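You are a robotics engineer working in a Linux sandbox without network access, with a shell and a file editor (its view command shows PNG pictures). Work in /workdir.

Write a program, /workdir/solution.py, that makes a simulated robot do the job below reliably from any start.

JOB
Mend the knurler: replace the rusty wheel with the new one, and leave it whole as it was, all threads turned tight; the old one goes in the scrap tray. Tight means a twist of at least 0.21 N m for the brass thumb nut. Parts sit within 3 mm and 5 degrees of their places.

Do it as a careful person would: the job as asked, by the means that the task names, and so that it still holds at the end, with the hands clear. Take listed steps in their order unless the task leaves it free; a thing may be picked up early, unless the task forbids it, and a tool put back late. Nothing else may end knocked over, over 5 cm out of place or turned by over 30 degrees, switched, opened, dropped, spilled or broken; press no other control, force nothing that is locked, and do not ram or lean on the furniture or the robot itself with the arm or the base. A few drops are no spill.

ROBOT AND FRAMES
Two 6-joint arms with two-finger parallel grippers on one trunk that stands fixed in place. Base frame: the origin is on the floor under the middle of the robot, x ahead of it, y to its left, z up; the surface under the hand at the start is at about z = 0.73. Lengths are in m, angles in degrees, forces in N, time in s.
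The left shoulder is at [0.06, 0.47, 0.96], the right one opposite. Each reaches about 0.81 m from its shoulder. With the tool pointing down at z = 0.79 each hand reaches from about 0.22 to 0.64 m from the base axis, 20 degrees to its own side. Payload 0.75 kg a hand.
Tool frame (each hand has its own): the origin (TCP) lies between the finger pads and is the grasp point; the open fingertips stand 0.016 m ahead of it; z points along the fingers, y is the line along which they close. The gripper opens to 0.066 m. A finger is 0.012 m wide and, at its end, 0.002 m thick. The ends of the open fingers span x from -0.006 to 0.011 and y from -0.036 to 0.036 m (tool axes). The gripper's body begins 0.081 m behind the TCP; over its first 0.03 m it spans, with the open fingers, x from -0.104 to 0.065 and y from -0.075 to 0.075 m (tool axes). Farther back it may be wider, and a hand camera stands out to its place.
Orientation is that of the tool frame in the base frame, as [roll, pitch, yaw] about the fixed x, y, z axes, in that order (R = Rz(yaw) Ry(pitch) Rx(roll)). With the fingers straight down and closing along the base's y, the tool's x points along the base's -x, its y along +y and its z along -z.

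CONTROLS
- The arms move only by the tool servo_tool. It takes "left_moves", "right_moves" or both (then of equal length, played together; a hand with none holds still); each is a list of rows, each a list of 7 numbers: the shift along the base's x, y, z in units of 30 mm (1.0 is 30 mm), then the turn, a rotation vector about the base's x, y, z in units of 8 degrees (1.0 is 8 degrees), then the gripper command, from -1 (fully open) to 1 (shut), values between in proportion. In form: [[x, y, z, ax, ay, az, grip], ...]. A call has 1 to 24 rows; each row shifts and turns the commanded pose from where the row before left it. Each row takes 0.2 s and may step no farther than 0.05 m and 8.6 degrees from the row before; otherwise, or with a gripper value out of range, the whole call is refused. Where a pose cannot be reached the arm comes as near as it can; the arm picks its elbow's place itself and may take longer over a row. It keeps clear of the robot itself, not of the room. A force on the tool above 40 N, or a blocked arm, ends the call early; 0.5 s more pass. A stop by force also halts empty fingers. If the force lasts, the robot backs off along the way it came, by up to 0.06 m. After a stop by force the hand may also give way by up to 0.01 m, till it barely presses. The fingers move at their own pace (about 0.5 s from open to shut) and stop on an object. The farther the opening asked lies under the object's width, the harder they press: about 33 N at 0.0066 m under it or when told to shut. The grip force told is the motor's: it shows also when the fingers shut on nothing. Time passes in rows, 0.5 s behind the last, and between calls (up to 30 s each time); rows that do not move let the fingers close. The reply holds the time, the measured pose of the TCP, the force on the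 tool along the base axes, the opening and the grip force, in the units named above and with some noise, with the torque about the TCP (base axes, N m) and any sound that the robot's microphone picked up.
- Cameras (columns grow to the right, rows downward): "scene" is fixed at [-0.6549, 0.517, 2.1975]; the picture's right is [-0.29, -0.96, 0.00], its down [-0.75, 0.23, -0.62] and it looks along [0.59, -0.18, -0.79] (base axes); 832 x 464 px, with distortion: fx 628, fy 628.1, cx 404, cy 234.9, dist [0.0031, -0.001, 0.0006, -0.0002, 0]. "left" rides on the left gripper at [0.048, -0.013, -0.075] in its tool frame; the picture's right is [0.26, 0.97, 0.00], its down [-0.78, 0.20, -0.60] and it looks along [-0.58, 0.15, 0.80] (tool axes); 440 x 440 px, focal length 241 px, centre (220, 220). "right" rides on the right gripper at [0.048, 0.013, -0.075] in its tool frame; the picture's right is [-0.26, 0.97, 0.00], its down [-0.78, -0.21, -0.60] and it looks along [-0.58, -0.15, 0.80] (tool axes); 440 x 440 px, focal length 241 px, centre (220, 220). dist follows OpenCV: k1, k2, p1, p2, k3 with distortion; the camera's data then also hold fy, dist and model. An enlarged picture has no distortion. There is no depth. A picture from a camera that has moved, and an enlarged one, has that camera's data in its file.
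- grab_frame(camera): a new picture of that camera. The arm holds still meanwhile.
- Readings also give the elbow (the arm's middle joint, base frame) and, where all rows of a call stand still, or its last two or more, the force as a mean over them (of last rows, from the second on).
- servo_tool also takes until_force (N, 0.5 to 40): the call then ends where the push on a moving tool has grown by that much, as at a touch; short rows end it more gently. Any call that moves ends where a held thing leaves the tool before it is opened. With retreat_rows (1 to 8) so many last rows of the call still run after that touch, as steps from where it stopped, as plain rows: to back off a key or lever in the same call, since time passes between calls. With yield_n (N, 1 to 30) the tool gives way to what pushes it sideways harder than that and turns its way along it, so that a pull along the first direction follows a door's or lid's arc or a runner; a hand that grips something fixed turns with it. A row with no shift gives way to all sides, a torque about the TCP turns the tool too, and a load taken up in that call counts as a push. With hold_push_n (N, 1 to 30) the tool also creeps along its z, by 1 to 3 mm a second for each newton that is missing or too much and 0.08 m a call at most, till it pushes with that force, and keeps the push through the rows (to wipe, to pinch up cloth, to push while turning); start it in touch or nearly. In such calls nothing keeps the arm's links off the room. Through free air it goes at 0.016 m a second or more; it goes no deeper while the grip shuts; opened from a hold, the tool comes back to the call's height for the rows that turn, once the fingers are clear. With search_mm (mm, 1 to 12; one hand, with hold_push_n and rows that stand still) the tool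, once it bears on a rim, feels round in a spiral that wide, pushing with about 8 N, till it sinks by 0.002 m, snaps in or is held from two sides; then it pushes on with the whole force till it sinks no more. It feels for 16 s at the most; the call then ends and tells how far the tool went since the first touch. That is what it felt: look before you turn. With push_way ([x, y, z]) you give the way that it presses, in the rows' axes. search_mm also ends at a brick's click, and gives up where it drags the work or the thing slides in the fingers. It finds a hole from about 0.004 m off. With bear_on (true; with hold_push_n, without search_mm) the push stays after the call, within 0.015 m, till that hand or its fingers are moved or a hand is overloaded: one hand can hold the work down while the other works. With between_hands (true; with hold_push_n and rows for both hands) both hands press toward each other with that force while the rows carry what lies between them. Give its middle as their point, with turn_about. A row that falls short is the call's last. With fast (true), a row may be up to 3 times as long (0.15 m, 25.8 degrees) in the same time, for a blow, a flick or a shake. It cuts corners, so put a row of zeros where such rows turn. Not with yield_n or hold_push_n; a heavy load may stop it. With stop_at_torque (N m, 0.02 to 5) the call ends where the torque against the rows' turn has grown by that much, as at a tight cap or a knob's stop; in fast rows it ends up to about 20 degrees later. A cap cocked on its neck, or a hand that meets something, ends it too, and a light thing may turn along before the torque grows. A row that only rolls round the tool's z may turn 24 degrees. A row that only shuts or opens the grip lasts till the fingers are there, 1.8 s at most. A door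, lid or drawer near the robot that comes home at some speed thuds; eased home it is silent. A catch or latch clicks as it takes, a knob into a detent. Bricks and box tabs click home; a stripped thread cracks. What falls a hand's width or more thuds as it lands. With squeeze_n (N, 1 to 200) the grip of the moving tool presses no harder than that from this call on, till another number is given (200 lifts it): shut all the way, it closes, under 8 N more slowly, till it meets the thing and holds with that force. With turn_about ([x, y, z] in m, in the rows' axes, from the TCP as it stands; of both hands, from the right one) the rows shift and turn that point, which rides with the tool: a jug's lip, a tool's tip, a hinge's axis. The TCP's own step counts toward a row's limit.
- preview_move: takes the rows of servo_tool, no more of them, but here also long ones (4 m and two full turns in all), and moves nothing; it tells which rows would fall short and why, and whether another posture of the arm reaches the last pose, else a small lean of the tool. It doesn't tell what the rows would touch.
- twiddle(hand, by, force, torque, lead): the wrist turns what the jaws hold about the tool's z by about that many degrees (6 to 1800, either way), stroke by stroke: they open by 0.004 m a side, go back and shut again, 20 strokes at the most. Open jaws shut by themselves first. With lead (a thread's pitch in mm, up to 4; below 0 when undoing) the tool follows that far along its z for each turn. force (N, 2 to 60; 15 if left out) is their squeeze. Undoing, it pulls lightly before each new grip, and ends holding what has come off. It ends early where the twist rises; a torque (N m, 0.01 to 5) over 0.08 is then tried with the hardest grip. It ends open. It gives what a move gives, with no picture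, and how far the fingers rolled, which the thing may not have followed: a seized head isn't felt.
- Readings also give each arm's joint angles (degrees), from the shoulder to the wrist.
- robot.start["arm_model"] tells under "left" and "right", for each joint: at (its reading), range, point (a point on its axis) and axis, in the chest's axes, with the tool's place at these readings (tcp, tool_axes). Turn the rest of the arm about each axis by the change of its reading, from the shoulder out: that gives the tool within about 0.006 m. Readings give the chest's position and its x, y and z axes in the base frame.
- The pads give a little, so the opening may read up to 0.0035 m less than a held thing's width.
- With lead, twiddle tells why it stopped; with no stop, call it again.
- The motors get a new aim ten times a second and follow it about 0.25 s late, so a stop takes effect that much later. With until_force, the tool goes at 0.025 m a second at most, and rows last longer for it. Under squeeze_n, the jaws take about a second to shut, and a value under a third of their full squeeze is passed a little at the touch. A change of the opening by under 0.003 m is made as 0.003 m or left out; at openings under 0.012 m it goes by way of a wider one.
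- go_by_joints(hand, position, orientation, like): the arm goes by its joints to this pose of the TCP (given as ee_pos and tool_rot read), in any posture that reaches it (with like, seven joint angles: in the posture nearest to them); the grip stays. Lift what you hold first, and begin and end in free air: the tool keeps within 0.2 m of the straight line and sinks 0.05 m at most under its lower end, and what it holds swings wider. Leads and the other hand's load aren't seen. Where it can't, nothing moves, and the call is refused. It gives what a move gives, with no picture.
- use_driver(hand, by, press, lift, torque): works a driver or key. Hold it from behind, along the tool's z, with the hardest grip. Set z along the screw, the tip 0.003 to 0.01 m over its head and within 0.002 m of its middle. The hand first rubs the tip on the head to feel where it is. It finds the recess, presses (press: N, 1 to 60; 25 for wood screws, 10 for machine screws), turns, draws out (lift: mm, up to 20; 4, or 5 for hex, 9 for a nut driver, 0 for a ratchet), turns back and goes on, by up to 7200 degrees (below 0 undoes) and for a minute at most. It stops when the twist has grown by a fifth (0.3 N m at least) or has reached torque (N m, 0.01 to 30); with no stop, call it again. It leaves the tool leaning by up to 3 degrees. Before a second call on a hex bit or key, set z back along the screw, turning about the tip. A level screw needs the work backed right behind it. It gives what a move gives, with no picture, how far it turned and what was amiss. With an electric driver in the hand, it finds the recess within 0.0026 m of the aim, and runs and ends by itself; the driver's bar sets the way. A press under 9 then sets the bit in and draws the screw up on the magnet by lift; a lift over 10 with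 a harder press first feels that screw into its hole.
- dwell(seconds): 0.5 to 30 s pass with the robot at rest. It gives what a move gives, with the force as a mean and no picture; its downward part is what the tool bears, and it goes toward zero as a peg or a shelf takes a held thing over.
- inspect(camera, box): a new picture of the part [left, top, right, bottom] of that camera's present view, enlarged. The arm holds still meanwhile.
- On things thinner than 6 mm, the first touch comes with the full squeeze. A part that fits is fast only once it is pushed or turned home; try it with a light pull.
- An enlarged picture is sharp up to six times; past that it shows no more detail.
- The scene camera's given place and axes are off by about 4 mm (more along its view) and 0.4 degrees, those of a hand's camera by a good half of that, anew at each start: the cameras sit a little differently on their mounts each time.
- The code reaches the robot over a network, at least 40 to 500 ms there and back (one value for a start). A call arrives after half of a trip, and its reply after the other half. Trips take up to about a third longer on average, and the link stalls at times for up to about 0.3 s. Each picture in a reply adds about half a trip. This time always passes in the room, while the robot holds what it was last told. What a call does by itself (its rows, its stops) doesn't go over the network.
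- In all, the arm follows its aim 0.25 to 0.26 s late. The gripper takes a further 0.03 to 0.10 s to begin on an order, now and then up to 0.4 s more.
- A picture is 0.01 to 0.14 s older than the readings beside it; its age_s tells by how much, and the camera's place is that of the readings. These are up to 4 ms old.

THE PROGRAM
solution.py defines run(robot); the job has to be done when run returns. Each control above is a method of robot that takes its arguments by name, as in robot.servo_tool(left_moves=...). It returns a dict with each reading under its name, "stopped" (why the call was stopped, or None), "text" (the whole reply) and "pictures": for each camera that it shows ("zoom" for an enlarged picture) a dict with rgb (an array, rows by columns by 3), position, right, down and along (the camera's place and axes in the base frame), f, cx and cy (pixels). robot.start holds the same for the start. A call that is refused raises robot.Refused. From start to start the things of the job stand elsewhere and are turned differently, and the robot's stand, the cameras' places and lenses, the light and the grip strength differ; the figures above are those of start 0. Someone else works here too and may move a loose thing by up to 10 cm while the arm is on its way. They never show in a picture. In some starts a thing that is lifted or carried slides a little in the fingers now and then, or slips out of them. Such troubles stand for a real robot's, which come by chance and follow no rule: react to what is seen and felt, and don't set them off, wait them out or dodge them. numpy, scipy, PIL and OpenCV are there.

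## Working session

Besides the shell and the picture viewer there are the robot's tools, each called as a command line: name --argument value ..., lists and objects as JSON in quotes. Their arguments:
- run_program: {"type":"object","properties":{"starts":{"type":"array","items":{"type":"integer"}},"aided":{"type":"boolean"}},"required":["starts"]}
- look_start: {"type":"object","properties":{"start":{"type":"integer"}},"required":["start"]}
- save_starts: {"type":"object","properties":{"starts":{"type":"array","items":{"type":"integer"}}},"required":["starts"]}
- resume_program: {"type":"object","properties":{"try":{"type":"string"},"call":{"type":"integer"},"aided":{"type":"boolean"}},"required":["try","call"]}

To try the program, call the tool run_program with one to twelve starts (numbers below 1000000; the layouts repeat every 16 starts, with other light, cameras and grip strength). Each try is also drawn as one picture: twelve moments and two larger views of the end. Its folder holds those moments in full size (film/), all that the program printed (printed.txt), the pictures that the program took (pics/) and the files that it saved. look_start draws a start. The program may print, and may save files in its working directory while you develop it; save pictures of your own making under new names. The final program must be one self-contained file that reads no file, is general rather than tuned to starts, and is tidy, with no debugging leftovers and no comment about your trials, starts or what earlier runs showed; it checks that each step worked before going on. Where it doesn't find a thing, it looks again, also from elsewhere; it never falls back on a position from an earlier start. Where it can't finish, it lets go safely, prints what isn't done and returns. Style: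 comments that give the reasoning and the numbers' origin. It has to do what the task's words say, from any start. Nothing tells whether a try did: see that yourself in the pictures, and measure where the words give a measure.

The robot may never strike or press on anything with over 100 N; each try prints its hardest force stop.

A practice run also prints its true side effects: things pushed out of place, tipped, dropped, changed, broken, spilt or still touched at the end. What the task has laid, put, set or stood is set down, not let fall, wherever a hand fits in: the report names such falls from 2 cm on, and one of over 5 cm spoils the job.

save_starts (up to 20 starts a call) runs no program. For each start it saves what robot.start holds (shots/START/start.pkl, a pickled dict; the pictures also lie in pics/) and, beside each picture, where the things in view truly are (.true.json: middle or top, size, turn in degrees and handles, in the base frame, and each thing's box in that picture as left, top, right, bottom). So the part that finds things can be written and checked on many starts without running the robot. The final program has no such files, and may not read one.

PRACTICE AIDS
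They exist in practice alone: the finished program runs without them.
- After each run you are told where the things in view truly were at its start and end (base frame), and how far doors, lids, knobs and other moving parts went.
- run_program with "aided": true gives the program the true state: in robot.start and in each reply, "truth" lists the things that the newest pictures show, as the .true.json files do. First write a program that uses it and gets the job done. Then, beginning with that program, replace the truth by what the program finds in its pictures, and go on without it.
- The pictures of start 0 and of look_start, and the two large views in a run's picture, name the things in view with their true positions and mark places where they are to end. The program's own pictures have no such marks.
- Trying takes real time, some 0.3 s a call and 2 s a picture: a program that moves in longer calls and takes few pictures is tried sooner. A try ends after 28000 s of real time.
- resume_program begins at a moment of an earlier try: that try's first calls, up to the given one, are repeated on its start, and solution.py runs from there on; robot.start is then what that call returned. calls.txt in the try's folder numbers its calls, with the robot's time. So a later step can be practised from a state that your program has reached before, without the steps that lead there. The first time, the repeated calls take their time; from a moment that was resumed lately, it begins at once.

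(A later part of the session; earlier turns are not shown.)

run_program --starts '[81,82,83,84,85,86,87,88,90,92,94,96]'

```text
start 81: the program ran to its end; ended at 730 s after 380 calls; force stops 0; side effects: none; picture: runs/032_start81/film.png
truly, at the start (base frame, m): new wheel middle [0.286, 0.094, 0.741], turned -63.0 degrees; yellow bridge middle [0.377, 0.035, 0.786], turned -90.0 degrees; brass thumb nut middle [0.377, 0.093, 0.799], turned -90.0 degrees; brass thumb nut middle [0.377, -0.023, 0.799], turned -90.0 degrees; rusty wheel middle [0.377, 0.035, 0.769], turned -90.0 degrees; scrap tray top [0.359, -0.128, 0.734], turned 77.0 degrees; scrap tray middle [0.359, -0.128, 0.745], turned -103.0 degrees; stirrers middle [0.262, 0.34, 0.738], turned -6.0 degrees; black lids middle [0.387, 0.34, 0.738], turned -90.0 degrees; red plug middle [0.445, -0.408, 0.737], turned 180.0 degrees; blue plug middle [0.405, -0.444, 0.737], turned 180.0 degrees; sample box right front ear middle [0.256, 0.43, 0.731], turned to -0.0 degrees (shut 90.0, open 0.0); sample box right side middle [0.358, 0.43, 0.731], turned to 0.0 degrees (shut 90.0, open 0.0); yellow plug middle [0.525, -0.408, 0.737], turned 180.0 degrees; black plug middle [0.485, -0.444, 0.737], turned 180.0 degrees; leaflet middle [0.672, 0.069, 0.863], turned -71.0 degrees
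truly, at the end (base frame, m): new wheel middle [0.377, 0.035, 0.769], turned 71.0 degrees; yellow bridge middle [0.377, 0.035, 0.786], turned -90.0 degrees; brass thumb nut middle [0.377, 0.093, 0.799], turned -114.0 degrees; brass thumb nut middle [0.377, -0.023, 0.799], turned -54.0 degrees; rusty wheel middle [0.36, -0.127, 0.745], turned -75.0 degrees; scrap tray top [0.359, -0.128, 0.734], turned 77.0 degrees; stirrers middle [0.262, 0.34, 0.738], turned -6.0 degrees; sample box right front ear middle [0.256, 0.43, 0.731], turned to -0.0 degrees (shut 90.0, open 0.0); sample box right side middle [0.358, 0.43, 0.731], turned to 0.0 degrees (shut 90.0, open 0.0); black lids middle [0.387, 0.34, 0.738], turned -90.0 degrees; blue plug middle [0.405, -0.444, 0.737], turned 180.0 degrees; sample box front wall middle [0.258, 0.55, 0.731], turned to -0.0 degrees (shut 90.0, open 0.0); sample box wall top middle [0.231, 0.55, 0.731], turned to -0.0 degrees (shut 90.0, open 0.0); sample box inner wall middle [0.205, 0.55, 0.731], turned to 0.0 degrees (shut 90.0, open 0.0); red plug middle [0.445, -0.408, 0.737], turned 180.0 degrees; sample box middle [0.358, 0.55, 0.731], turned -90.0 degrees
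truly, parts that move: sample box right front ear turns from 90 (shut) to 0 (open) degrees: -0 at the start, -0 to -0 on the way, -0 at the end; sample box right side turns from 90 (shut) to 0 (open) degrees: 0 at the start, 0 to 0 on the way, 0 at the end; sample box front wall turns from 90 (shut) to 0 (open) degrees: -0 at the start, -0 to -0 on the way, -0 at the end; sample box wall top turns from 90 (shut) to 0 (open) degrees: -0 at the start, -0 to -0 on the way, -0 at the end; sample box inner wall turns from 90 (shut) to 0 (open) degrees: 0 at the start, 0 to 0 on the way, 0 at the end; sample box right back ear turns from 90 (shut) to 0 (open) degrees: 0 at the start, 0 to 0 on the way, 0 at the end; sample box right lid wing turns from 90 (shut) to 0 (open) degrees: 0 at the start, 0 to 0 on the way, 0 at the end; sample box back wall turns from 90 (shut) to 0 (open) degrees: -0 at the start, -0 to -0 on the way, -0 at the end
Trying again: the new wheel no longer lies as it did
Trying again: the new wheel did not go down its pegs
Trying again: a thumb nut did not catch its thread

start 82: the program ran to its end; ended at 588 s after 301 calls; force stops 0; side effects: none; picture: runs/032_start82/film.png
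truly, at the start (base frame, m): new wheel middle [0.418, 0.199, 0.741], turned 180.0 degrees; yellow bridge middle [0.427, 0.035, 0.786], turned -90.0 degrees; brass thumb nut middle [0.427, 0.093, 0.799], turned -90.0 degrees; brass thumb nut middle [0.427, -0.023, 0.799], turned -90.0 degrees; rusty wheel middle [0.427, 0.035, 0.769], turned -90.0 degrees; scrap tray top [0.348, -0.128, 0.734], turned -168.0 degrees; black lids middle [0.437, 0.34, 0.738], turned -90.0 degrees; stirrers middle [0.312, 0.34, 0.738], turned -6.0 degrees; sample box right side middle [0.408, 0.43, 0.731], turned to 0.0 degrees (shut 90.0, open 0.0); sample box right back ear middle [0.508, 0.43, 0.731], turned to 0.0 degrees (shut 90.0, open 0.0); scrap tray middle [0.348, -0.128, 0.745], turned 12.0 degrees; sample box right front ear middle [0.306, 0.43, 0.731], turned to -0.0 degrees (shut 90.0, open 0.0); sample box right lid wing middle [0.607, 0.44, 0.731], turned to 0.0 degrees (shut 90.0, open 0.0); sample box middle [0.408, 0.55, 0.731], turned -90.0 degrees; sample box back wall middle [0.509, 0.55, 0.731], turned to -0.0 degrees (shut 90.0, open 0.0); sample box front wall middle [0.308, 0.55, 0.731], turned to -0.0 degrees (shut 90.0, open 0.0)
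truly, at the end (base frame, m): new wheel middle [0.427, 0.035, 0.769], turned 162.0 degrees; yellow bridge middle [0.427, 0.035, 0.786], turned -90.0 degrees; brass thumb nut middle [0.427, 0.093, 0.799], turned -129.0 degrees; brass thumb nut middle [0.427, -0.023, 0.799], turned -55.0 degrees; rusty wheel middle [0.353, -0.126, 0.745], turned -135.0 degrees; scrap tray top [0.348, -0.128, 0.734], turned -168.0 degrees; stirrers middle [0.312, 0.34, 0.738], turned -6.0 degrees; sample box right front ear middle [0.306, 0.43, 0.731], turned to -0.0 degrees (shut 90.0, open 0.0); sample box right side middle [0.408, 0.43, 0.731], turned to 0.0 degrees (shut 90.0, open 0.0); sample box inner wall middle [0.255, 0.55, 0.731], turned to 0.0 degrees (shut 90.0, open 0.0); sample box wall top middle [0.281, 0.55, 0.731], turned to -0.0 degrees (shut 90.0, open 0.0); sample box front wall middle [0.308, 0.55, 0.731], turned to -0.0 degrees (shut 90.0, open 0.0); black lids middle [0.437, 0.34, 0.738], turned -90.0 degrees; blue plug middle [0.455, -0.444, 0.737], turned 180.0 degrees; sample box middle [0.408, 0.55, 0.731], turned -90.0 degrees; red plug middle [0.495, -0.408, 0.737], turned 180.0 degrees
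truly, parts that move: sample box right side turns from 90 (shut) to 0 (open) degrees: 0 at the start, 0 to 0 on the way, 0 at the end; sample box right back ear turns from 90 (shut) to 0 (open) degrees: 0 at the start, 0 to 0 on the way, 0 at the end; sample box right front ear turns from 90 (shut) to 0 (open) degrees: -0 at the start, -0 to -0 on the way, -0 at the end; sample box right lid wing turns from 90 (shut) to 0 (open) degrees: 0 at the start, 0 to 0 on the way, 0 at the end; sample box back wall turns from 90 (shut) to 0 (open) degrees: -0 at the start, -0 to -0 on the way, -0 at the end; sample box front wall turns from 90 (shut) to 0 (open) degrees: -0 at the start, -0 to -0 on the way, -0 at the end; sample box inner wall turns from 90 (shut) to 0 (open) degrees: 0 at the start, 0 to 0 on the way, 0 at the end; sample box wall top turns from 90 (shut) to 0 (open) degrees: -0 at the start, -0 to -0 on the way, -0 at the end

start 83: the program ran to its end; ended at 563 s after 324 calls; force stops 0; side effects: none; picture: runs/032_start83/film.png
truly, at the start (base frame, m): new wheel middle [0.357, 0.152, 0.741], turned -170.0 degrees; yellow bridge middle [0.377, -0.065, 0.786], turned -90.0 degrees; brass thumb nut middle [0.377, -0.007, 0.799], turned -90.0 degrees; brass thumb nut middle [0.377, -0.123, 0.799], turned -90.0 degrees; rusty wheel middle [0.377, -0.065, 0.769], turned -90.0 degrees; scrap tray top [0.378, -0.241, 0.734], turned 76.0 degrees; black lids middle [0.387, 0.24, 0.738], turned -90.0 degrees; stirrers middle [0.262, 0.24, 0.738], turned -6.0 degrees; scrap tray middle [0.378, -0.241, 0.745], turned -104.0 degrees; sample box right side middle [0.358, 0.33, 0.731], turned to 0.0 degrees (shut 90.0, open 0.0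); sample box right back ear middle [0.458, 0.33, 0.731], turned to 0.0 degrees (shut 90.0, open 0.0); leaflet middle [0.628, -0.066, 0.863], turned -87.0 degrees; sample box right front ear middle [0.256, 0.33, 0.731], turned to -0.0 degrees (shut 90.0, open 0.0); sample box right lid wing middle [0.557, 0.34, 0.731], turned to 0.0 degrees (shut 90.0, open 0.0); sample box middle [0.358, 0.45, 0.731], turned -90.0 degrees; sample box back wall middle [0.459, 0.45, 0.731], turned to -0.0 degrees (shut 90.0, open 0.0)
truly, at the end (base frame, m): new wheel middle [0.377, -0.065, 0.769], turned 180.0 degrees; yellow bridge middle [0.377, -0.065, 0.786], turned -90.0 degrees; brass thumb nut middle [0.377, -0.007, 0.799], turned -52.0 degrees; brass thumb nut middle [0.377, -0.123, 0.799], turned -47.0 degrees; rusty wheel middle [0.381, -0.238, 0.745], turned -76.0 degrees; scrap tray top [0.378, -0.241, 0.734], turned 76.0 degrees; sample box front wall middle [0.258, 0.45, 0.731], turned to -0.0 degrees (shut 90.0, open 0.0); sample box wall top middle [0.231, 0.45, 0.731], turned to -0.0 degrees (shut 90.0, open 0.0); sample box inner wall middle [0.205, 0.45, 0.731], turned to 0.0 degrees (shut 90.0, open 0.0); sample box right front ear middle [0.256, 0.33, 0.731], turned to -0.0 degrees (shut 90.0, open 0.0); sample box middle [0.358, 0.45, 0.731], turned -90.0 degrees; sample box right side middle [0.358, 0.33, 0.731], turned to 0.0 degrees (shut 90.0, open 0.0); stirrers middle [0.262, 0.24, 0.738], turned -6.0 degrees; sample box left front ear middle [0.256, 0.57, 0.731], turned to -0.0 degrees (shut 90.0, open 0.0); scrap tray middle [0.378, -0.241, 0.745], turned -104.0 degrees; sample box left side middle [0.358, 0.57, 0.731], turned to 0.0 degrees (shut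 90.0, open 0.0)
truly, parts that move: sample box right side turns from 90 (shut) to 0 (open) degrees: 0 at the start, 0 to 0 on the way, 0 at the end; sample box right back ear turns from 90 (shut) to 0 (open) degrees: 0 at the start, 0 to 0 on the way, 0 at the end; sample box right front ear turns from 90 (shut) to 0 (open) degrees: -0 at the start, -0 to -0 on the way, -0 at the end; sample box right lid wing turns from 90 (shut) to 0 (open) degrees: 0 at the start, 0 to 0 on the way, 0 at the end; sample box back wall turns from 90 (shut) to 0 (open) degrees: -0 at the start, -0 to -0 on the way, -0 at the end; sample box front wall turns from 90 (shut) to 0 (open) degrees: -0 at the start, -0 to -0 on the way, -0 at the end; sample box wall top turns from 90 (shut) to 0 (open) degrees: -0 at the start, -0 to -0 on the way, -0 at the end; sample box inner wall turns from 90 (shut) to 0 (open) degrees: 0 at the start, 0 to 0 on the way, 0 at the end
Trying again: a thumb nut did not catch its thread

start 84: the program ran to its end; ended at 702 s after 405 calls; force stops 0; side effects: none; picture: runs/032_start84/film.png
truly, at the start (base frame, m): new wheel middle [0.367, 0.176, 0.741], turned -91.0 degrees; yellow bridge middle [0.377, -0.015, 0.786], turned -90.0 degrees; brass thumb nut middle [0.377, 0.043, 0.799], turned -90.0 degrees; brass thumb nut middle [0.377, -0.073, 0.799], turned -90.0 degrees; rusty wheel middle [0.377, -0.015, 0.769], turned -90.0 degrees; scrap tray top [0.338, -0.191, 0.734], turned 60.0 degrees; scrap tray middle [0.338, -0.191, 0.745], turned -120.0 degrees; black lids middle [0.387, 0.29, 0.738], turned -90.0 degrees; stirrers middle [0.262, 0.29, 0.738], turned -6.0 degrees; sample box right side middle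 [0.358, 0.38, 0.731], turned to 0.0 degrees (shut 90.0, open 0.0); sample box right front ear middle [0.256, 0.38, 0.731], turned to -0.0 degrees (shut 90.0, open 0.0); leaflet middle [0.625, 0.0, 0.863], turned -94.0 degrees; red plug middle [0.445, -0.458, 0.737], turned 180.0 degrees; sample box right back ear middle [0.458, 0.38, 0.731], turned to 0.0 degrees (shut 90.0, open 0.0); blue plug middle [0.405, -0.494, 0.737], turned 180.0 degrees
truly, at the end (base frame, m): new wheel middle [0.377, -0.015, 0.769], turned -107.0 degrees; yellow bridge middle [0.377, -0.015, 0.786], turned -90.0 degrees; brass thumb nut middle [0.377, 0.043, 0.799], turned -122.0 degrees; brass thumb nut middle [0.377, -0.073, 0.799], turned -43.0 degrees; rusty wheel middle [0.342, -0.19, 0.745], turned -87.0 degrees; scrap tray top [0.338, -0.191, 0.734], turned 60.0 degrees; sample box right front ear middle [0.256, 0.38, 0.731], turned to -0.0 degrees (shut 90.0, open 0.0); stirrers middle [0.262, 0.29, 0.738], turned -6.0 degrees; sample box right side middle [0.358, 0.38, 0.731], turned to 0.0 degrees (shut 90.0, open 0.0); sample box front wall middle [0.258, 0.5, 0.731], turned to -0.0 degrees (shut 90.0, open 0.0); sample box wall top middle [0.231, 0.5, 0.731], turned to -0.0 degrees (shut 90.0, open 0.0); sample box inner wall middle [0.205, 0.5, 0.731], turned to 0.0 degrees (shut 90.0, open 0.0); sample box middle [0.358, 0.5, 0.731], turned -90.0 degrees; black lids middle [0.387, 0.29, 0.738], turned -90.0 degrees; blue plug middle [0.405, -0.494, 0.737], turned 180.0 degrees; red plug middle [0.445, -0.458, 0.737], turned 180.0 degrees
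truly, parts that move: sample box right side turns from 90 (shut) to 0 (open) degrees: 0 at the start, 0 to 0 on the way, 0 at the end; sample box right front ear turns from 90 (shut) to 0 (open) degrees: -0 at the start, -0 to -0 on the way, -0 at the end; sample box right back ear turns from 90 (shut) to 0 (open) degrees: 0 at the start, 0 to 0 on the way, 0 at the end; sample box front wall turns from 90 (shut) to 0 (open) degrees: -0 at the start, -0 to -0 on the way, -0 at the end; sample box wall top turns from 90 (shut) to 0 (open) degrees: -0 at the start, -0 to -0 on the way, -0 at the end; sample box inner wall turns from 90 (shut) to 0 (open) degrees: 0 at the start, 0 to 0 on the way, 0 at the end; sample box right lid wing turns from 90 (shut) to 0 (open) degrees: 0 at the start, 0 to 0 on the way, 0 at the end; sample box back wall turns from 90 (shut) to 0 (open) degrees: -0 at the start, -0 to -0 on the way, -0 at the end
Trying again: the left hand was stopped: stopped in row 4 (left hand): the held thing left the tool; the commanded pose is now the measured one
Trying again: the left hand was stopped: stopped in row 8 (left hand): the held thing left the tool; the commanded pose is now the measured one
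Trying again: a thumb nut no longer lies as it did

start 85: the program ran to its end; ended at 657 s after 369 calls; force stops 0; side effects: none; picture: runs/032_start85/film.png
truly, at the start (base frame, m): new wheel middle [0.383, 0.004, 0.741], turned -108.0 degrees; yellow bridge middle [0.419, 0.115, 0.786], turned -45.0 degrees; brass thumb nut middle [0.378, 0.156, 0.799], turned -45.0 degrees; brass thumb nut middle [0.46, 0.074, 0.799], turned -45.0 degrees; rusty wheel middle [0.419, 0.115, 0.769], turned -45.0 degrees; scrap tray top [0.546, -0.032, 0.734], turned 126.0 degrees; scrap tray middle [0.546, -0.032, 0.745], turned -54.0 degrees; black lids middle [0.21, 0.337, 0.738], turned -45.0 degrees; leaflet middle [0.628, 0.3, 0.863], turned -49.0 degrees; sample box right back ear middle [0.197, 0.451, 0.731], turned to 0.0 degrees (shut 90.0, open 0.0); sample box right lid wing middle [0.259, 0.528, 0.731], turned to 0.0 degrees (shut 90.0, open 0.0)
truly, at the end (base frame, m): bronze bush middle [0.418, 0.114, 0.751], turned -45.0 degrees; new wheel middle [0.419, 0.115, 0.769], turned -93.0 degrees; yellow bridge middle [0.419, 0.115, 0.786], turned -45.0 degrees; brass thumb nut middle [0.378, 0.156, 0.799], turned -38.0 degrees; brass thumb nut middle [0.46, 0.074, 0.799], turned -38.0 degrees; rusty wheel middle [0.557, -0.026, 0.745], turned -75.0 degrees; scrap tray top [0.546, -0.032, 0.734], turned 126.0 degrees; leaflet middle [0.342, 0.766, 0.863], turned -45.0 degrees; leaflet middle [0.628, 0.3, 0.863], turned -49.0 degrees
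truly, parts that move: sample box right back ear turns from 90 (shut) to 0 (open) degrees: 0 at the start, 0 to 0 on the way, 0 at the end; sample box right lid wing turns from 90 (shut) to 0 (open) degrees: 0 at the start, 0 to 0 on the way, 0 at the end; sample box back wall turns from 90 (shut) to 0 (open) degrees: -0 at the start, -0 to -0 on the way, -0 at the end; sample box lid turns from 90 (shut) to 0 (open) degrees: 0 at the start, 0 to 0 on the way, 0 at the end; sample box right side turns from 90 (shut) to 0 (open) degrees: 0 at the start, 0 to 0 on the way, 0 at the end
Trying again: the bridge did not go down its pegs
Trying again: a thumb nut did not catch its thread

start 86: the program ran to its end; ended at 265 s after 152 calls; force stops 0; side effects: none; picture: runs/032_start86/film.png
truly, at the start (base frame, m): new wheel middle [0.376, 0.114, 0.741], turned -60.0 degrees; yellow bridge middle [0.377, -0.015, 0.786], turned -90.0 degrees; brass thumb nut middle [0.377, 0.043, 0.799], turned -90.0 degrees; brass thumb nut middle [0.377, -0.073, 0.799], turned -90.0 degrees; rusty wheel middle [0.377, -0.015, 0.769], turned -90.0 degrees; scrap tray top [0.388, -0.178, 0.734], turned 106.0 degrees; scrap tray middle [0.388, -0.178, 0.745], turned -74.0 degrees; black lids middle [0.387, 0.29, 0.738], turned -90.0 degrees; stirrers middle [0.262, 0.29, 0.738], turned -6.0 degrees; leaflet middle [0.668, -0.019, 0.863], turned -87.0 degrees; red plug middle [0.445, -0.458, 0.737], turned 180.0 degrees; sample box right side middle [0.358, 0.38, 0.731], turned to 0.0 degrees (shut 90.0, open 0.0); sample box right front ear middle [0.256, 0.38, 0.731], turned to -0.0 degrees (shut 90.0, open 0.0); blue plug middle [0.405, -0.494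, 0.737], turned 180.0 degrees; sample box right back ear middle [0.458, 0.38, 0.731], turned to 0.0 degrees (shut 90.0, open 0.0); black plug middle [0.485, -0.494, 0.737], turned 180.0 degrees
truly, at the end (base frame, m): new wheel middle [0.376, 0.114, 0.741], turned -60.0 degrees; yellow bridge middle [0.328, -0.017, 0.746], turned -89.0 degrees; brass thumb nut middle [0.289, 0.113, 0.738], turned -140.0 degrees; brass thumb nut middle [0.289, -0.242, 0.738], turned -147.0 degrees; rusty wheel middle [0.377, -0.015, 0.769], turned -90.0 degrees; scrap tray top [0.388, -0.178, 0.734], turned 106.0 degrees; sample box right front ear middle [0.256, 0.38, 0.731], turned to -0.0 degrees (shut 90.0, open 0.0); stirrers middle [0.262, 0.29, 0.738], turned -6.0 degrees; sample box right side middle [0.358, 0.38, 0.731], turned to 0.0 degrees (shut 90.0, open 0.0); sample box front wall middle [0.258, 0.5, 0.731], turned to -0.0 degrees (shut 90.0, open 0.0); sample box wall top middle [0.231, 0.5, 0.731], turned to -0.0 degrees (shut 90.0, open 0.0); sample box inner wall middle [0.205, 0.5, 0.731], turned to 0.0 degrees (shut 90.0, open 0.0); sample box middle [0.358, 0.5, 0.731], turned -90.0 degrees; black lids middle [0.387, 0.29, 0.738], turned -90.0 degrees; blue plug middle [0.405, -0.494, 0.737], turned 180.0 degrees; red plug middle [0.445, -0.458, 0.737], turned 180.0 degrees
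truly, parts that move: sample box right side turns from 90 (shut) to 0 (open) degrees: 0 at the start, 0 to 0 on the way, 0 at the end; sample box right front ear turns from 90 (shut) to 0 (open) degrees: -0 at the start, -0 to -0 on the way, -0 at the end; sample box right back ear turns from 90 (shut) to 0 (open) degrees: 0 at the start, 0 to 0 on the way, 0 at the end; sample box front wall turns from 90 (shut) to 0 (open) degrees: -0 at the start, -0 to -0 on the way, -0 at the end; sample box wall top turns from 90 (shut) to 0 (open) degrees: -0 at the start, -0 to -0 on the way, -0 at the end; sample box inner wall turns from 90 (shut) to 0 (open) degrees: 0 at the start, 0 to 0 on the way, 0 at the end; sample box back wall turns from 90 (shut) to 0 (open) degrees: -0 at the start, -0 to -0 on the way, -0 at the end; sample box right lid wing turns from 90 (shut) to 0 (open) degrees: 0 at the start, 0 to 0 on the way, 0 at the end
Trying again: the right hand was stopped: stopped in row 7 (right hand): the held thing left the tool; the commanded pose is now the measured one
Stopped: the bridge was not found. Not done: lift off the bridge, lay the rusty wheel in the tray, put in the new wheel, put back the bridge, screw on the first thumb nut, screw on the second thumb nut.

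start 87: the program ran to its end; ended at 691 s after 302 calls; force stops 0; side effects: none; picture: runs/032_start87/film.png
truly, at the start (base frame, m): new wheel middle [0.324, -0.062, 0.741], turned 52.0 degrees; yellow bridge middle [0.477, -0.115, 0.786], turned -90.0 degrees; brass thumb nut middle [0.477, -0.057, 0.799], turned -90.0 degrees; brass thumb nut middle [0.477, -0.173, 0.799], turned -90.0 degrees; rusty wheel middle [0.477, -0.115, 0.769], turned -90.0 degrees; scrap tray top [0.482, -0.286, 0.734], turned 91.0 degrees; stirrers middle [0.362, 0.19, 0.738], turned -6.0 degrees; black lids middle [0.487, 0.19, 0.738], turned -90.0 degrees; sample box right front ear middle [0.356, 0.28, 0.731], turned to -0.0 degrees (shut 90.0, open 0.0); sample box right side middle [0.458, 0.28, 0.731], turned to 0.0 degrees (shut 90.0, open 0.0); scrap tray middle [0.482, -0.286, 0.745], turned -89.0 degrees; sample box right back ear middle [0.558, 0.28, 0.731], turned to 0.0 degrees (shut 90.0, open 0.0); leaflet middle [0.706, -0.048, 0.863], turned -90.0 degrees; sample box front wall middle [0.358, 0.4, 0.731], turned to -0.0 degrees (shut 90.0, open 0.0); sample box wall top middle [0.331, 0.4, 0.731], turned to -0.0 degrees (shut 90.0, open 0.0); sample box inner wall middle [0.305, 0.4, 0.731], turned to 0.0 degrees (shut 90.0, open 0.0)
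truly, at the end (base frame, m): new wheel middle [0.477, -0.115, 0.769], turned 36.0 degrees; yellow bridge middle [0.477, -0.115, 0.786], turned -90.0 degrees; brass thumb nut middle [0.477, -0.057, 0.799], turned -43.0 degrees; brass thumb nut middle [0.477, -0.173, 0.799], turned -34.0 degrees; rusty wheel middle [0.485, -0.284, 0.745], turned -45.0 degrees; scrap tray top [0.482, -0.286, 0.734], turned 91.0 degrees; sample box inner wall middle [0.305, 0.4, 0.731], turned to 0.0 degrees (shut 90.0, open 0.0); sample box wall top middle [0.331, 0.4, 0.731], turned to -0.0 degrees (shut 90.0, open 0.0); sample box front wall middle [0.358, 0.4, 0.731], turned to -0.0 degrees (shut 90.0, open 0.0); sample box left front ear middle [0.356, 0.52, 0.731], turned to -0.0 degrees (shut 90.0, open 0.0); sample box right front ear middle [0.356, 0.28, 0.731], turned to -0.0 degrees (shut 90.0, open 0.0); sample box middle [0.458, 0.4, 0.731], turned -90.0 degrees; white lids middle [0.367, 0.61, 0.738], turned -90.0 degrees; sample box left side middle [0.458, 0.52, 0.731], turned to 0.0 degrees (shut 90.0, open 0.0); sample box right side middle [0.458, 0.28, 0.731], turned to 0.0 degrees (shut 90.0, open 0.0); stirrers middle [0.362, 0.19, 0.738], turned -6.0 degrees
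truly, parts that move: sample box right front ear turns from 90 (shut) to 0 (open) degrees: -0 at the start, -0 to -0 on the way, -0 at the end; sample box right side turns from 90 (shut) to 0 (open) degrees: 0 at the start, 0 to 0 on the way, 0 at the end; sample box right back ear turns from 90 (shut) to 0 (open) degrees: 0 at the start, 0 to 0 on the way, 0 at the end; sample box front wall turns from 90 (shut) to 0 (open) degrees: -0 at the start, -0 to -0 on the way, -0 at the end; sample box wall top turns from 90 (shut) to 0 (open) degrees: -0 at the start, -0 to -0 on the way, -0 at the end; sample box inner wall turns from 90 (shut) to 0 (open) degrees: 0 at the start, 0 to 0 on the way, 0 at the end; sample box left front ear turns from 90 (shut) to 0 (open) degrees: -0 at the start, -0 to -0 on the way, -0 at the end; sample box left side turns from 90 (shut) to 0 (open) degrees: 0 at the start, 0 to 0 on the way, 0 at the end

start 88: the program ran to its end; ended at 568 s after 313 calls; force stops 0; side effects: none; picture: runs/032_start88/film.png
truly, at the start (base frame, m): new wheel middle [0.267, 0.181, 0.741], turned -38.0 degrees; yellow bridge middle [0.377, 0.085, 0.786], turned -90.0 degrees; brass thumb nut middle [0.377, 0.143, 0.799], turned -90.0 degrees; brass thumb nut middle [0.377, 0.027, 0.799], turned -90.0 degrees; rusty wheel middle [0.377, 0.085, 0.769], turned -90.0 degrees; scrap tray top [0.32, -0.098, 0.734], turned 71.0 degrees; scrap tray middle [0.32, -0.098, 0.745], turned -109.0 degrees; leaflet middle [0.618, 0.122, 0.863], turned -100.0 degrees; stirrers middle [0.262, 0.39, 0.738], turned -6.0 degrees; black lids middle [0.387, 0.39, 0.738], turned -90.0 degrees; red plug middle [0.445, -0.358, 0.737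], turned 180.0 degrees; sample box right side middle [0.358, 0.48, 0.731], turned to 0.0 degrees (shut 90.0, open 0.0); sample box right front ear middle [0.256, 0.48, 0.731], turned to -0.0 degrees (shut 90.0, open 0.0); blue plug middle [0.405, -0.394, 0.737], turned 180.0 degrees; yellow plug middle [0.525, -0.358, 0.737], turned 180.0 degrees; sample box right back ear middle [0.458, 0.48, 0.731], turned to 0.0 degrees (shut 90.0, open 0.0)
truly, at the end (base frame, m): new wheel middle [0.377, 0.085, 0.769], turned 7.0 degrees; yellow bridge middle [0.377, 0.085, 0.786], turned -90.0 degrees; brass thumb nut middle [0.377, 0.143, 0.799], turned -128.0 degrees; brass thumb nut middle [0.377, 0.027, 0.799], turned -114.0 degrees; rusty wheel middle [0.32, -0.101, 0.745], turned -79.0 degrees; scrap tray top [0.321, -0.097, 0.734], turned 71.0 degrees; stirrers middle [0.262, 0.39, 0.738], turned -6.0 degrees; sample box right front ear middle [0.256, 0.48, 0.731], turned to -0.0 degrees (shut 90.0, open 0.0); black lids middle [0.387, 0.39, 0.738], turned -90.0 degrees; sample box right side middle [0.358, 0.48, 0.731], turned to 0.0 degrees (shut 90.0, open 0.0); blue plug middle [0.405, -0.394, 0.737], turned 180.0 degrees; red plug middle [0.445, -0.358, 0.737], turned 180.0 degrees; sample box front wall middle [0.258, 0.6, 0.731], turned to -0.0 degrees (shut 90.0, open 0.0); sample box right back ear middle [0.458, 0.48, 0.731], turned to 0.0 degrees (shut 90.0, open 0.0); sample box wall top middle [0.231, 0.6, 0.731], turned to -0.0 degrees (shut 90.0, open 0.0); black plug middle [0.485, -0.394, 0.737], turned 180.0 degrees
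truly, parts that move: sample box right side turns from 90 (shut) to 0 (open) degrees: 0 at the start, 0 to 0 on the way, 0 at the end; sample box right front ear turns from 90 (shut) to 0 (open) degrees: -0 at the start, -0 to -0 on the way, -0 at the end; sample box right back ear turns from 90 (shut) to 0 (open) degrees: 0 at the start, 0 to 0 on the way, 0 at the end; sample box front wall turns from 90 (shut) to 0 (open) degrees: -0 at the start, -0 to -0 on the way, -0 at the end; sample box wall top turns from 90 (shut) to 0 (open) degrees: -0 at the start, -0 to -0 on the way, -0 at the end; sample box inner wall turns from 90 (shut) to 0 (open) degrees: 0 at the start, 0 to 0 on the way, 0 at the end; sample box right lid wing turns from 90 (shut) to 0 (open) degrees: 0 at the start, 0 to 0 on the way, 0 at the end; sample box back wall turns from 90 (shut) to 0 (open) degrees: -0 at the start, -0 to -0 on the way, -0 at the end

start 90: the program ran to its end; ended at 679 s after 394 calls; force stops 0; side effects: none; picture: runs/032_start90/film.png
truly, at the start (base frame, m): new wheel middle [0.361, 0.036, 0.741], turned 169.0 degrees; yellow bridge middle [0.477, 0.085, 0.786], turned -90.0 degrees; brass thumb nut middle [0.477, 0.143, 0.799], turned -90.0 degrees; brass thumb nut middle [0.477, 0.027, 0.799], turned -90.0 degrees; rusty wheel middle [0.477, 0.085, 0.769], turned -90.0 degrees; scrap tray top [0.515, -0.063, 0.734], turned 107.0 degrees; scrap tray middle [0.515, -0.063, 0.745], turned -73.0 degrees; stirrers middle [0.362, 0.39, 0.738], turned -6.0 degrees; black lids middle [0.487, 0.39, 0.738], turned -90.0 degrees; sample box right front ear middle [0.356, 0.48, 0.731], turned to -0.0 degrees (shut 90.0, open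 0.0); sample box right side middle [0.458, 0.48, 0.731], turned to 0.0 degrees (shut 90.0, open 0.0); red plug middle [0.545, -0.358, 0.737], turned 180.0 degrees
truly, at the end (base frame, m): new wheel middle [0.477, 0.085, 0.769], turned 155.0 degrees; yellow bridge middle [0.477, 0.085, 0.786], turned -90.0 degrees; brass thumb nut middle [0.477, 0.143, 0.799], turned -73.0 degrees; brass thumb nut middle [0.477, 0.027, 0.799], turned -143.0 degrees; rusty wheel middle [0.523, -0.058, 0.745], turned -120.0 degrees; scrap tray top [0.515, -0.063, 0.734], turned 107.0 degrees; stirrers middle [0.362, 0.39, 0.738], turned -6.0 degrees; sample box right front ear middle [0.356, 0.48, 0.731], turned to -0.0 degrees (shut 90.0, open 0.0); sample box right side middle [0.458, 0.48, 0.731], turned to 0.0 degrees (shut 90.0, open 0.0); sample box inner wall middle [0.305, 0.6, 0.731], turned to 0.0 degrees (shut 90.0, open 0.0); black lids middle [0.487, 0.39, 0.738], turned -90.0 degrees; sample box front wall middle [0.358, 0.6, 0.731], turned to -0.0 degrees (shut 90.0, open 0.0); blue plug middle [0.505, -0.394, 0.737], turned 180.0 degrees; sample box middle [0.458, 0.6, 0.731], turned -90.0 degrees; red plug middle [0.545, -0.358, 0.737], turned 180.0 degrees; sample box right back ear middle [0.558, 0.48, 0.731], turned to 0.0 degrees (shut 90.0, open 0.0)
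truly, parts that move: sample box right front ear turns from 90 (shut) to 0 (open) degrees: -0 at the start, -0 to -0 on the way, -0 at the end; sample box right side turns from 90 (shut) to 0 (open) degrees: 0 at the start, 0 to 0 on the way, 0 at the end; sample box inner wall turns from 90 (shut) to 0 (open) degrees: 0 at the start, 0 to 0 on the way, 0 at the end; sample box wall top turns from 90 (shut) to 0 (open) degrees: -0 at the start, -0 to -0 on the way, -0 at the end; sample box front wall turns from 90 (shut) to 0 (open) degrees: -0 at the start, -0 to -0 on the way, -0 at the end; sample box right back ear turns from 90 (shut) to 0 (open) degrees: 0 at the start, 0 to 0 on the way, 0 at the end; sample box right lid wing turns from 90 (shut) to 0 (open) degrees: 0 at the start, 0 to 0 on the way, 0 at the end; sample box back wall turns from 90 (shut) to 0 (open) degrees: -0 at the start, -0 to -0 on the way, -0 at the end
Trying again: something is under the rusty wheel

start 92: the program ran to its end; ended at 624 s after 310 calls; force stops 0; side effects: none; picture: runs/032_start92/film.png
truly, at the start (base frame, m): new wheel middle [0.414, 0.146, 0.741], turned 58.0 degrees; yellow bridge middle [0.377, -0.015, 0.786], turned -90.0 degrees; brass thumb nut middle [0.377, 0.043, 0.799], turned -90.0 degrees; brass thumb nut middle [0.377, -0.073, 0.799], turned -90.0 degrees; rusty wheel middle [0.377, -0.015, 0.769], turned -90.0 degrees; scrap tray top [0.337, -0.203, 0.734], turned 74.0 degrees; scrap tray middle [0.337, -0.203, 0.745], turned -106.0 degrees; leaflet middle [0.641, -0.006, 0.863], turned -79.0 degrees; stirrers middle [0.262, 0.29, 0.738], turned -6.0 degrees; red plug middle [0.445, -0.458, 0.737], turned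 180.0 degrees; black lids middle [0.387, 0.29, 0.738], turned -90.0 degrees; yellow plug middle [0.525, -0.458, 0.737], turned 180.0 degrees; blue plug middle [0.405, -0.494, 0.737], turned 180.0 degrees; black plug middle [0.485, -0.494, 0.737], turned 180.0 degrees; sample box right front ear middle [0.256, 0.38, 0.731], turned to -0.0 degrees (shut 90.0, open 0.0); sample box right side middle [0.358, 0.38, 0.731], turned to 0.0 degrees (shut 90.0, open 0.0)
truly, at the end (base frame, m): new wheel middle [0.377, -0.015, 0.769], turned 46.0 degrees; yellow bridge middle [0.377, -0.015, 0.786], turned -90.0 degrees; brass thumb nut middle [0.377, 0.043, 0.799], turned -118.0 degrees; brass thumb nut middle [0.377, -0.073, 0.799], turned -64.0 degrees; rusty wheel middle [0.336, -0.204, 0.745], turned -74.0 degrees; scrap tray top [0.337, -0.202, 0.734], turned 74.0 degrees; sample box right front ear middle [0.256, 0.38, 0.731], turned to -0.0 degrees (shut 90.0, open 0.0); sample box right side middle [0.358, 0.38, 0.731], turned to 0.0 degrees (shut 90.0, open 0.0); stirrers middle [0.262, 0.29, 0.738], turned -6.0 degrees; sample box front wall middle [0.258, 0.5, 0.731], turned to -0.0 degrees (shut 90.0, open 0.0); sample box wall top middle [0.231, 0.5, 0.731], turned to -0.0 degrees (shut 90.0, open 0.0); sample box inner wall middle [0.205, 0.5, 0.731], turned to 0.0 degrees (shut 90.0, open 0.0); sample box middle [0.358, 0.5, 0.731], turned -90.0 degrees; black lids middle [0.387, 0.29, 0.738], turned -90.0 degrees; blue plug middle [0.405, -0.494, 0.737], turned 180.0 degrees; red plug middle [0.445, -0.458, 0.737], turned 180.0 degrees
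truly, parts that move: sample box right front ear turns from 90 (shut) to 0 (open) degrees: -0 at the start, -0 to -0 on the way, -0 at the end; sample box right side turns from 90 (shut) to 0 (open) degrees: 0 at the start, 0 to 0 on the way, 0 at the end; sample box front wall turns from 90 (shut) to 0 (open) degrees: -0 at the start, -0 to -0 on the way, -0 at the end; sample box wall top turns from 90 (shut) to 0 (open) degrees: -0 at the start, -0 to -0 on the way, -0 at the end; sample box inner wall turns from 90 (shut) to 0 (open) degrees: 0 at the start, 0 to 0 on the way, 0 at the end; sample box right back ear turns from 90 (shut) to 0 (open) degrees: 0 at the start, 0 to 0 on the way, 0 at the end; sample box right lid wing turns from 90 (shut) to 0 (open) degrees: 0 at the start, 0 to 0 on the way, 0 at the end; sample box back wall turns from 90 (shut) to 0 (open) degrees: -0 at the start, -0 to -0 on the way, -0 at the end
Trying again: a thumb nut no longer lies as it did

start 94: the program ran to its end; ended at 701 s after 362 calls; force stops 0; side effects: none; picture: runs/032_start94/film.png
truly, at the start (base frame, m): new wheel middle [0.5, 0.023, 0.741], turned -63.0 degrees; yellow bridge middle [0.427, 0.035, 0.786], turned -90.0 degrees; brass thumb nut middle [0.427, 0.093, 0.799], turned -90.0 degrees; brass thumb nut middle [0.427, -0.023, 0.799], turned -90.0 degrees; rusty wheel middle [0.427, 0.035, 0.769], turned -90.0 degrees; scrap tray top [0.43, -0.135, 0.734], turned 81.0 degrees; scrap tray middle [0.43, -0.135, 0.745], turned -99.0 degrees; stirrers middle [0.312, 0.34, 0.738], turned -6.0 degrees; black lids middle [0.437, 0.34, 0.738], turned -90.0 degrees; leaflet middle [0.657, 0.022, 0.863], turned -94.0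 degrees; sample box right front ear middle [0.306, 0.43, 0.731], turned to -0.0 degrees (shut 90.0, open 0.0); sample box right side middle [0.408, 0.43, 0.731], turned to 0.0 degrees (shut 90.0, open 0.0)
truly, at the end (base frame, m): new wheel middle [0.427, 0.035, 0.769], turned -109.0 degrees; yellow bridge middle [0.427, 0.035, 0.786], turned -90.0 degrees; brass thumb nut middle [0.427, 0.093, 0.799], turned -122.0 degrees; brass thumb nut middle [0.427, -0.023, 0.799], turned -53.0 degrees; rusty wheel middle [0.431, -0.131, 0.745], turned -90.0 degrees; scrap tray top [0.43, -0.134, 0.734], turned 81.0 degrees; stirrers middle [0.312, 0.34, 0.738], turned -6.0 degrees; sample box right front ear middle [0.306, 0.43, 0.731], turned to -0.0 degrees (shut 90.0, open 0.0); sample box right side middle [0.408, 0.43, 0.731], turned to 0.0 degrees (shut 90.0, open 0.0); sample box wall top middle [0.281, 0.55, 0.731], turned to -0.0 degrees (shut 90.0, open 0.0); sample box inner wall middle [0.255, 0.55, 0.731], turned to 0.0 degrees (shut 90.0, open 0.0); sample box front wall middle [0.308, 0.55, 0.731], turned to -0.0 degrees (shut 90.0, open 0.0); black lids middle [0.437, 0.34, 0.738], turned -90.0 degrees; blue plug middle [0.455, -0.444, 0.737], turned 180.0 degrees; sample box middle [0.408, 0.55, 0.731], turned -90.0 degrees; red plug middle [0.495, -0.408, 0.737], turned 180.0 degrees
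truly, parts that move: sample box right front ear turns from 90 (shut) to 0 (open) degrees: -0 at the start, -0 to -0 on the way, -0 at the end; sample box right side turns from 90 (shut) to 0 (open) degrees: 0 at the start, 0 to 0 on the way, 0 at the end; sample box wall top turns from 90 (shut) to 0 (open) degrees: -0 at the start, -0 to -0 on the way, -0 at the end; sample box inner wall turns from 90 (shut) to 0 (open) degrees: 0 at the start, 0 to 0 on the way, 0 at the end; sample box front wall turns from 90 (shut) to 0 (open) degrees: -0 at the start, -0 to -0 on the way, -0 at the end; sample box right back ear turns from 90 (shut) to 0 (open) degrees: 0 at the start, 0 to 0 on the way, 0 at the end; sample box right lid wing turns from 90 (shut) to 0 (open) degrees: 0 at the start, 0 to 0 on the way, 0 at the end; sample box back wall turns from 90 (shut) to 0 (open) degrees: -0 at the start, -0 to -0 on the way, -0 at the end
Trying again: a thumb nut did not catch its thread

start 96: the program ran to its end; ended at 543 s after 298 calls; force stops 0; side effects: none; picture: runs/032_start96/film.png
truly, at the start (base frame, m): new wheel middle [0.239, 0.137, 0.741], turned -37.0 degrees; yellow bridge middle [0.277, 0.256, 0.786], turned -45.0 degrees; brass thumb nut middle [0.236, 0.297, 0.799], turned -45.0 degrees; brass thumb nut middle [0.318, 0.215, 0.799], turned -45.0 degrees; rusty wheel middle [0.277, 0.256, 0.769], turned -45.0 degrees; scrap tray top [0.386, 0.087, 0.734], turned 129.0 degrees; leaflet middle [0.439, 0.491, 0.863], turned -55.0 degrees; scrap tray middle [0.386, 0.087, 0.745], turned -51.0 degrees; sample box right lid wing middle [0.118, 0.669, 0.731], turned to 0.0 degrees (shut 90.0, open 0.0); red plug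 middle [0.639, -0.009, 0.737], turned -135.0 degrees; blue plug middle [0.636, -0.063, 0.737], turned -135.0 degrees
truly, at the end (base frame, m): new wheel middle [0.277, 0.256, 0.769], turned -84.0 degrees; yellow bridge middle [0.277, 0.256, 0.786], turned -45.0 degrees; brass thumb nut middle [0.236, 0.297, 0.799], turned -41.0 degrees; brass thumb nut middle [0.318, 0.215, 0.799], turned -44.0 degrees; rusty wheel middle [0.391, 0.085, 0.745], turned -45.0 degrees; scrap tray top [0.387, 0.087, 0.734], turned 129.0 degrees; leaflet middle [0.439, 0.491, 0.863], turned -55.0 degrees; sample box right lid wing middle [0.118, 0.669, 0.731], turned to 0.0 degrees (shut 90.0, open 0.0); scrap tray middle [0.387, 0.087, 0.745], turned -51.0 degrees
truly, parts that move: sample box right lid wing turns from 90 (shut) to 0 (open) degrees: 0 at the start, 0 to 0 on the way, 0 at the end; sample box lid turns from 90 (shut) to 0 (open) degrees: 0 at the start, 0 to 0 on the way, 0 at the end; sample box lid flap turns from 90 (shut) to 0 (open) degrees: 0 at the start, 0 to 0 on the way, 0 at the end
```

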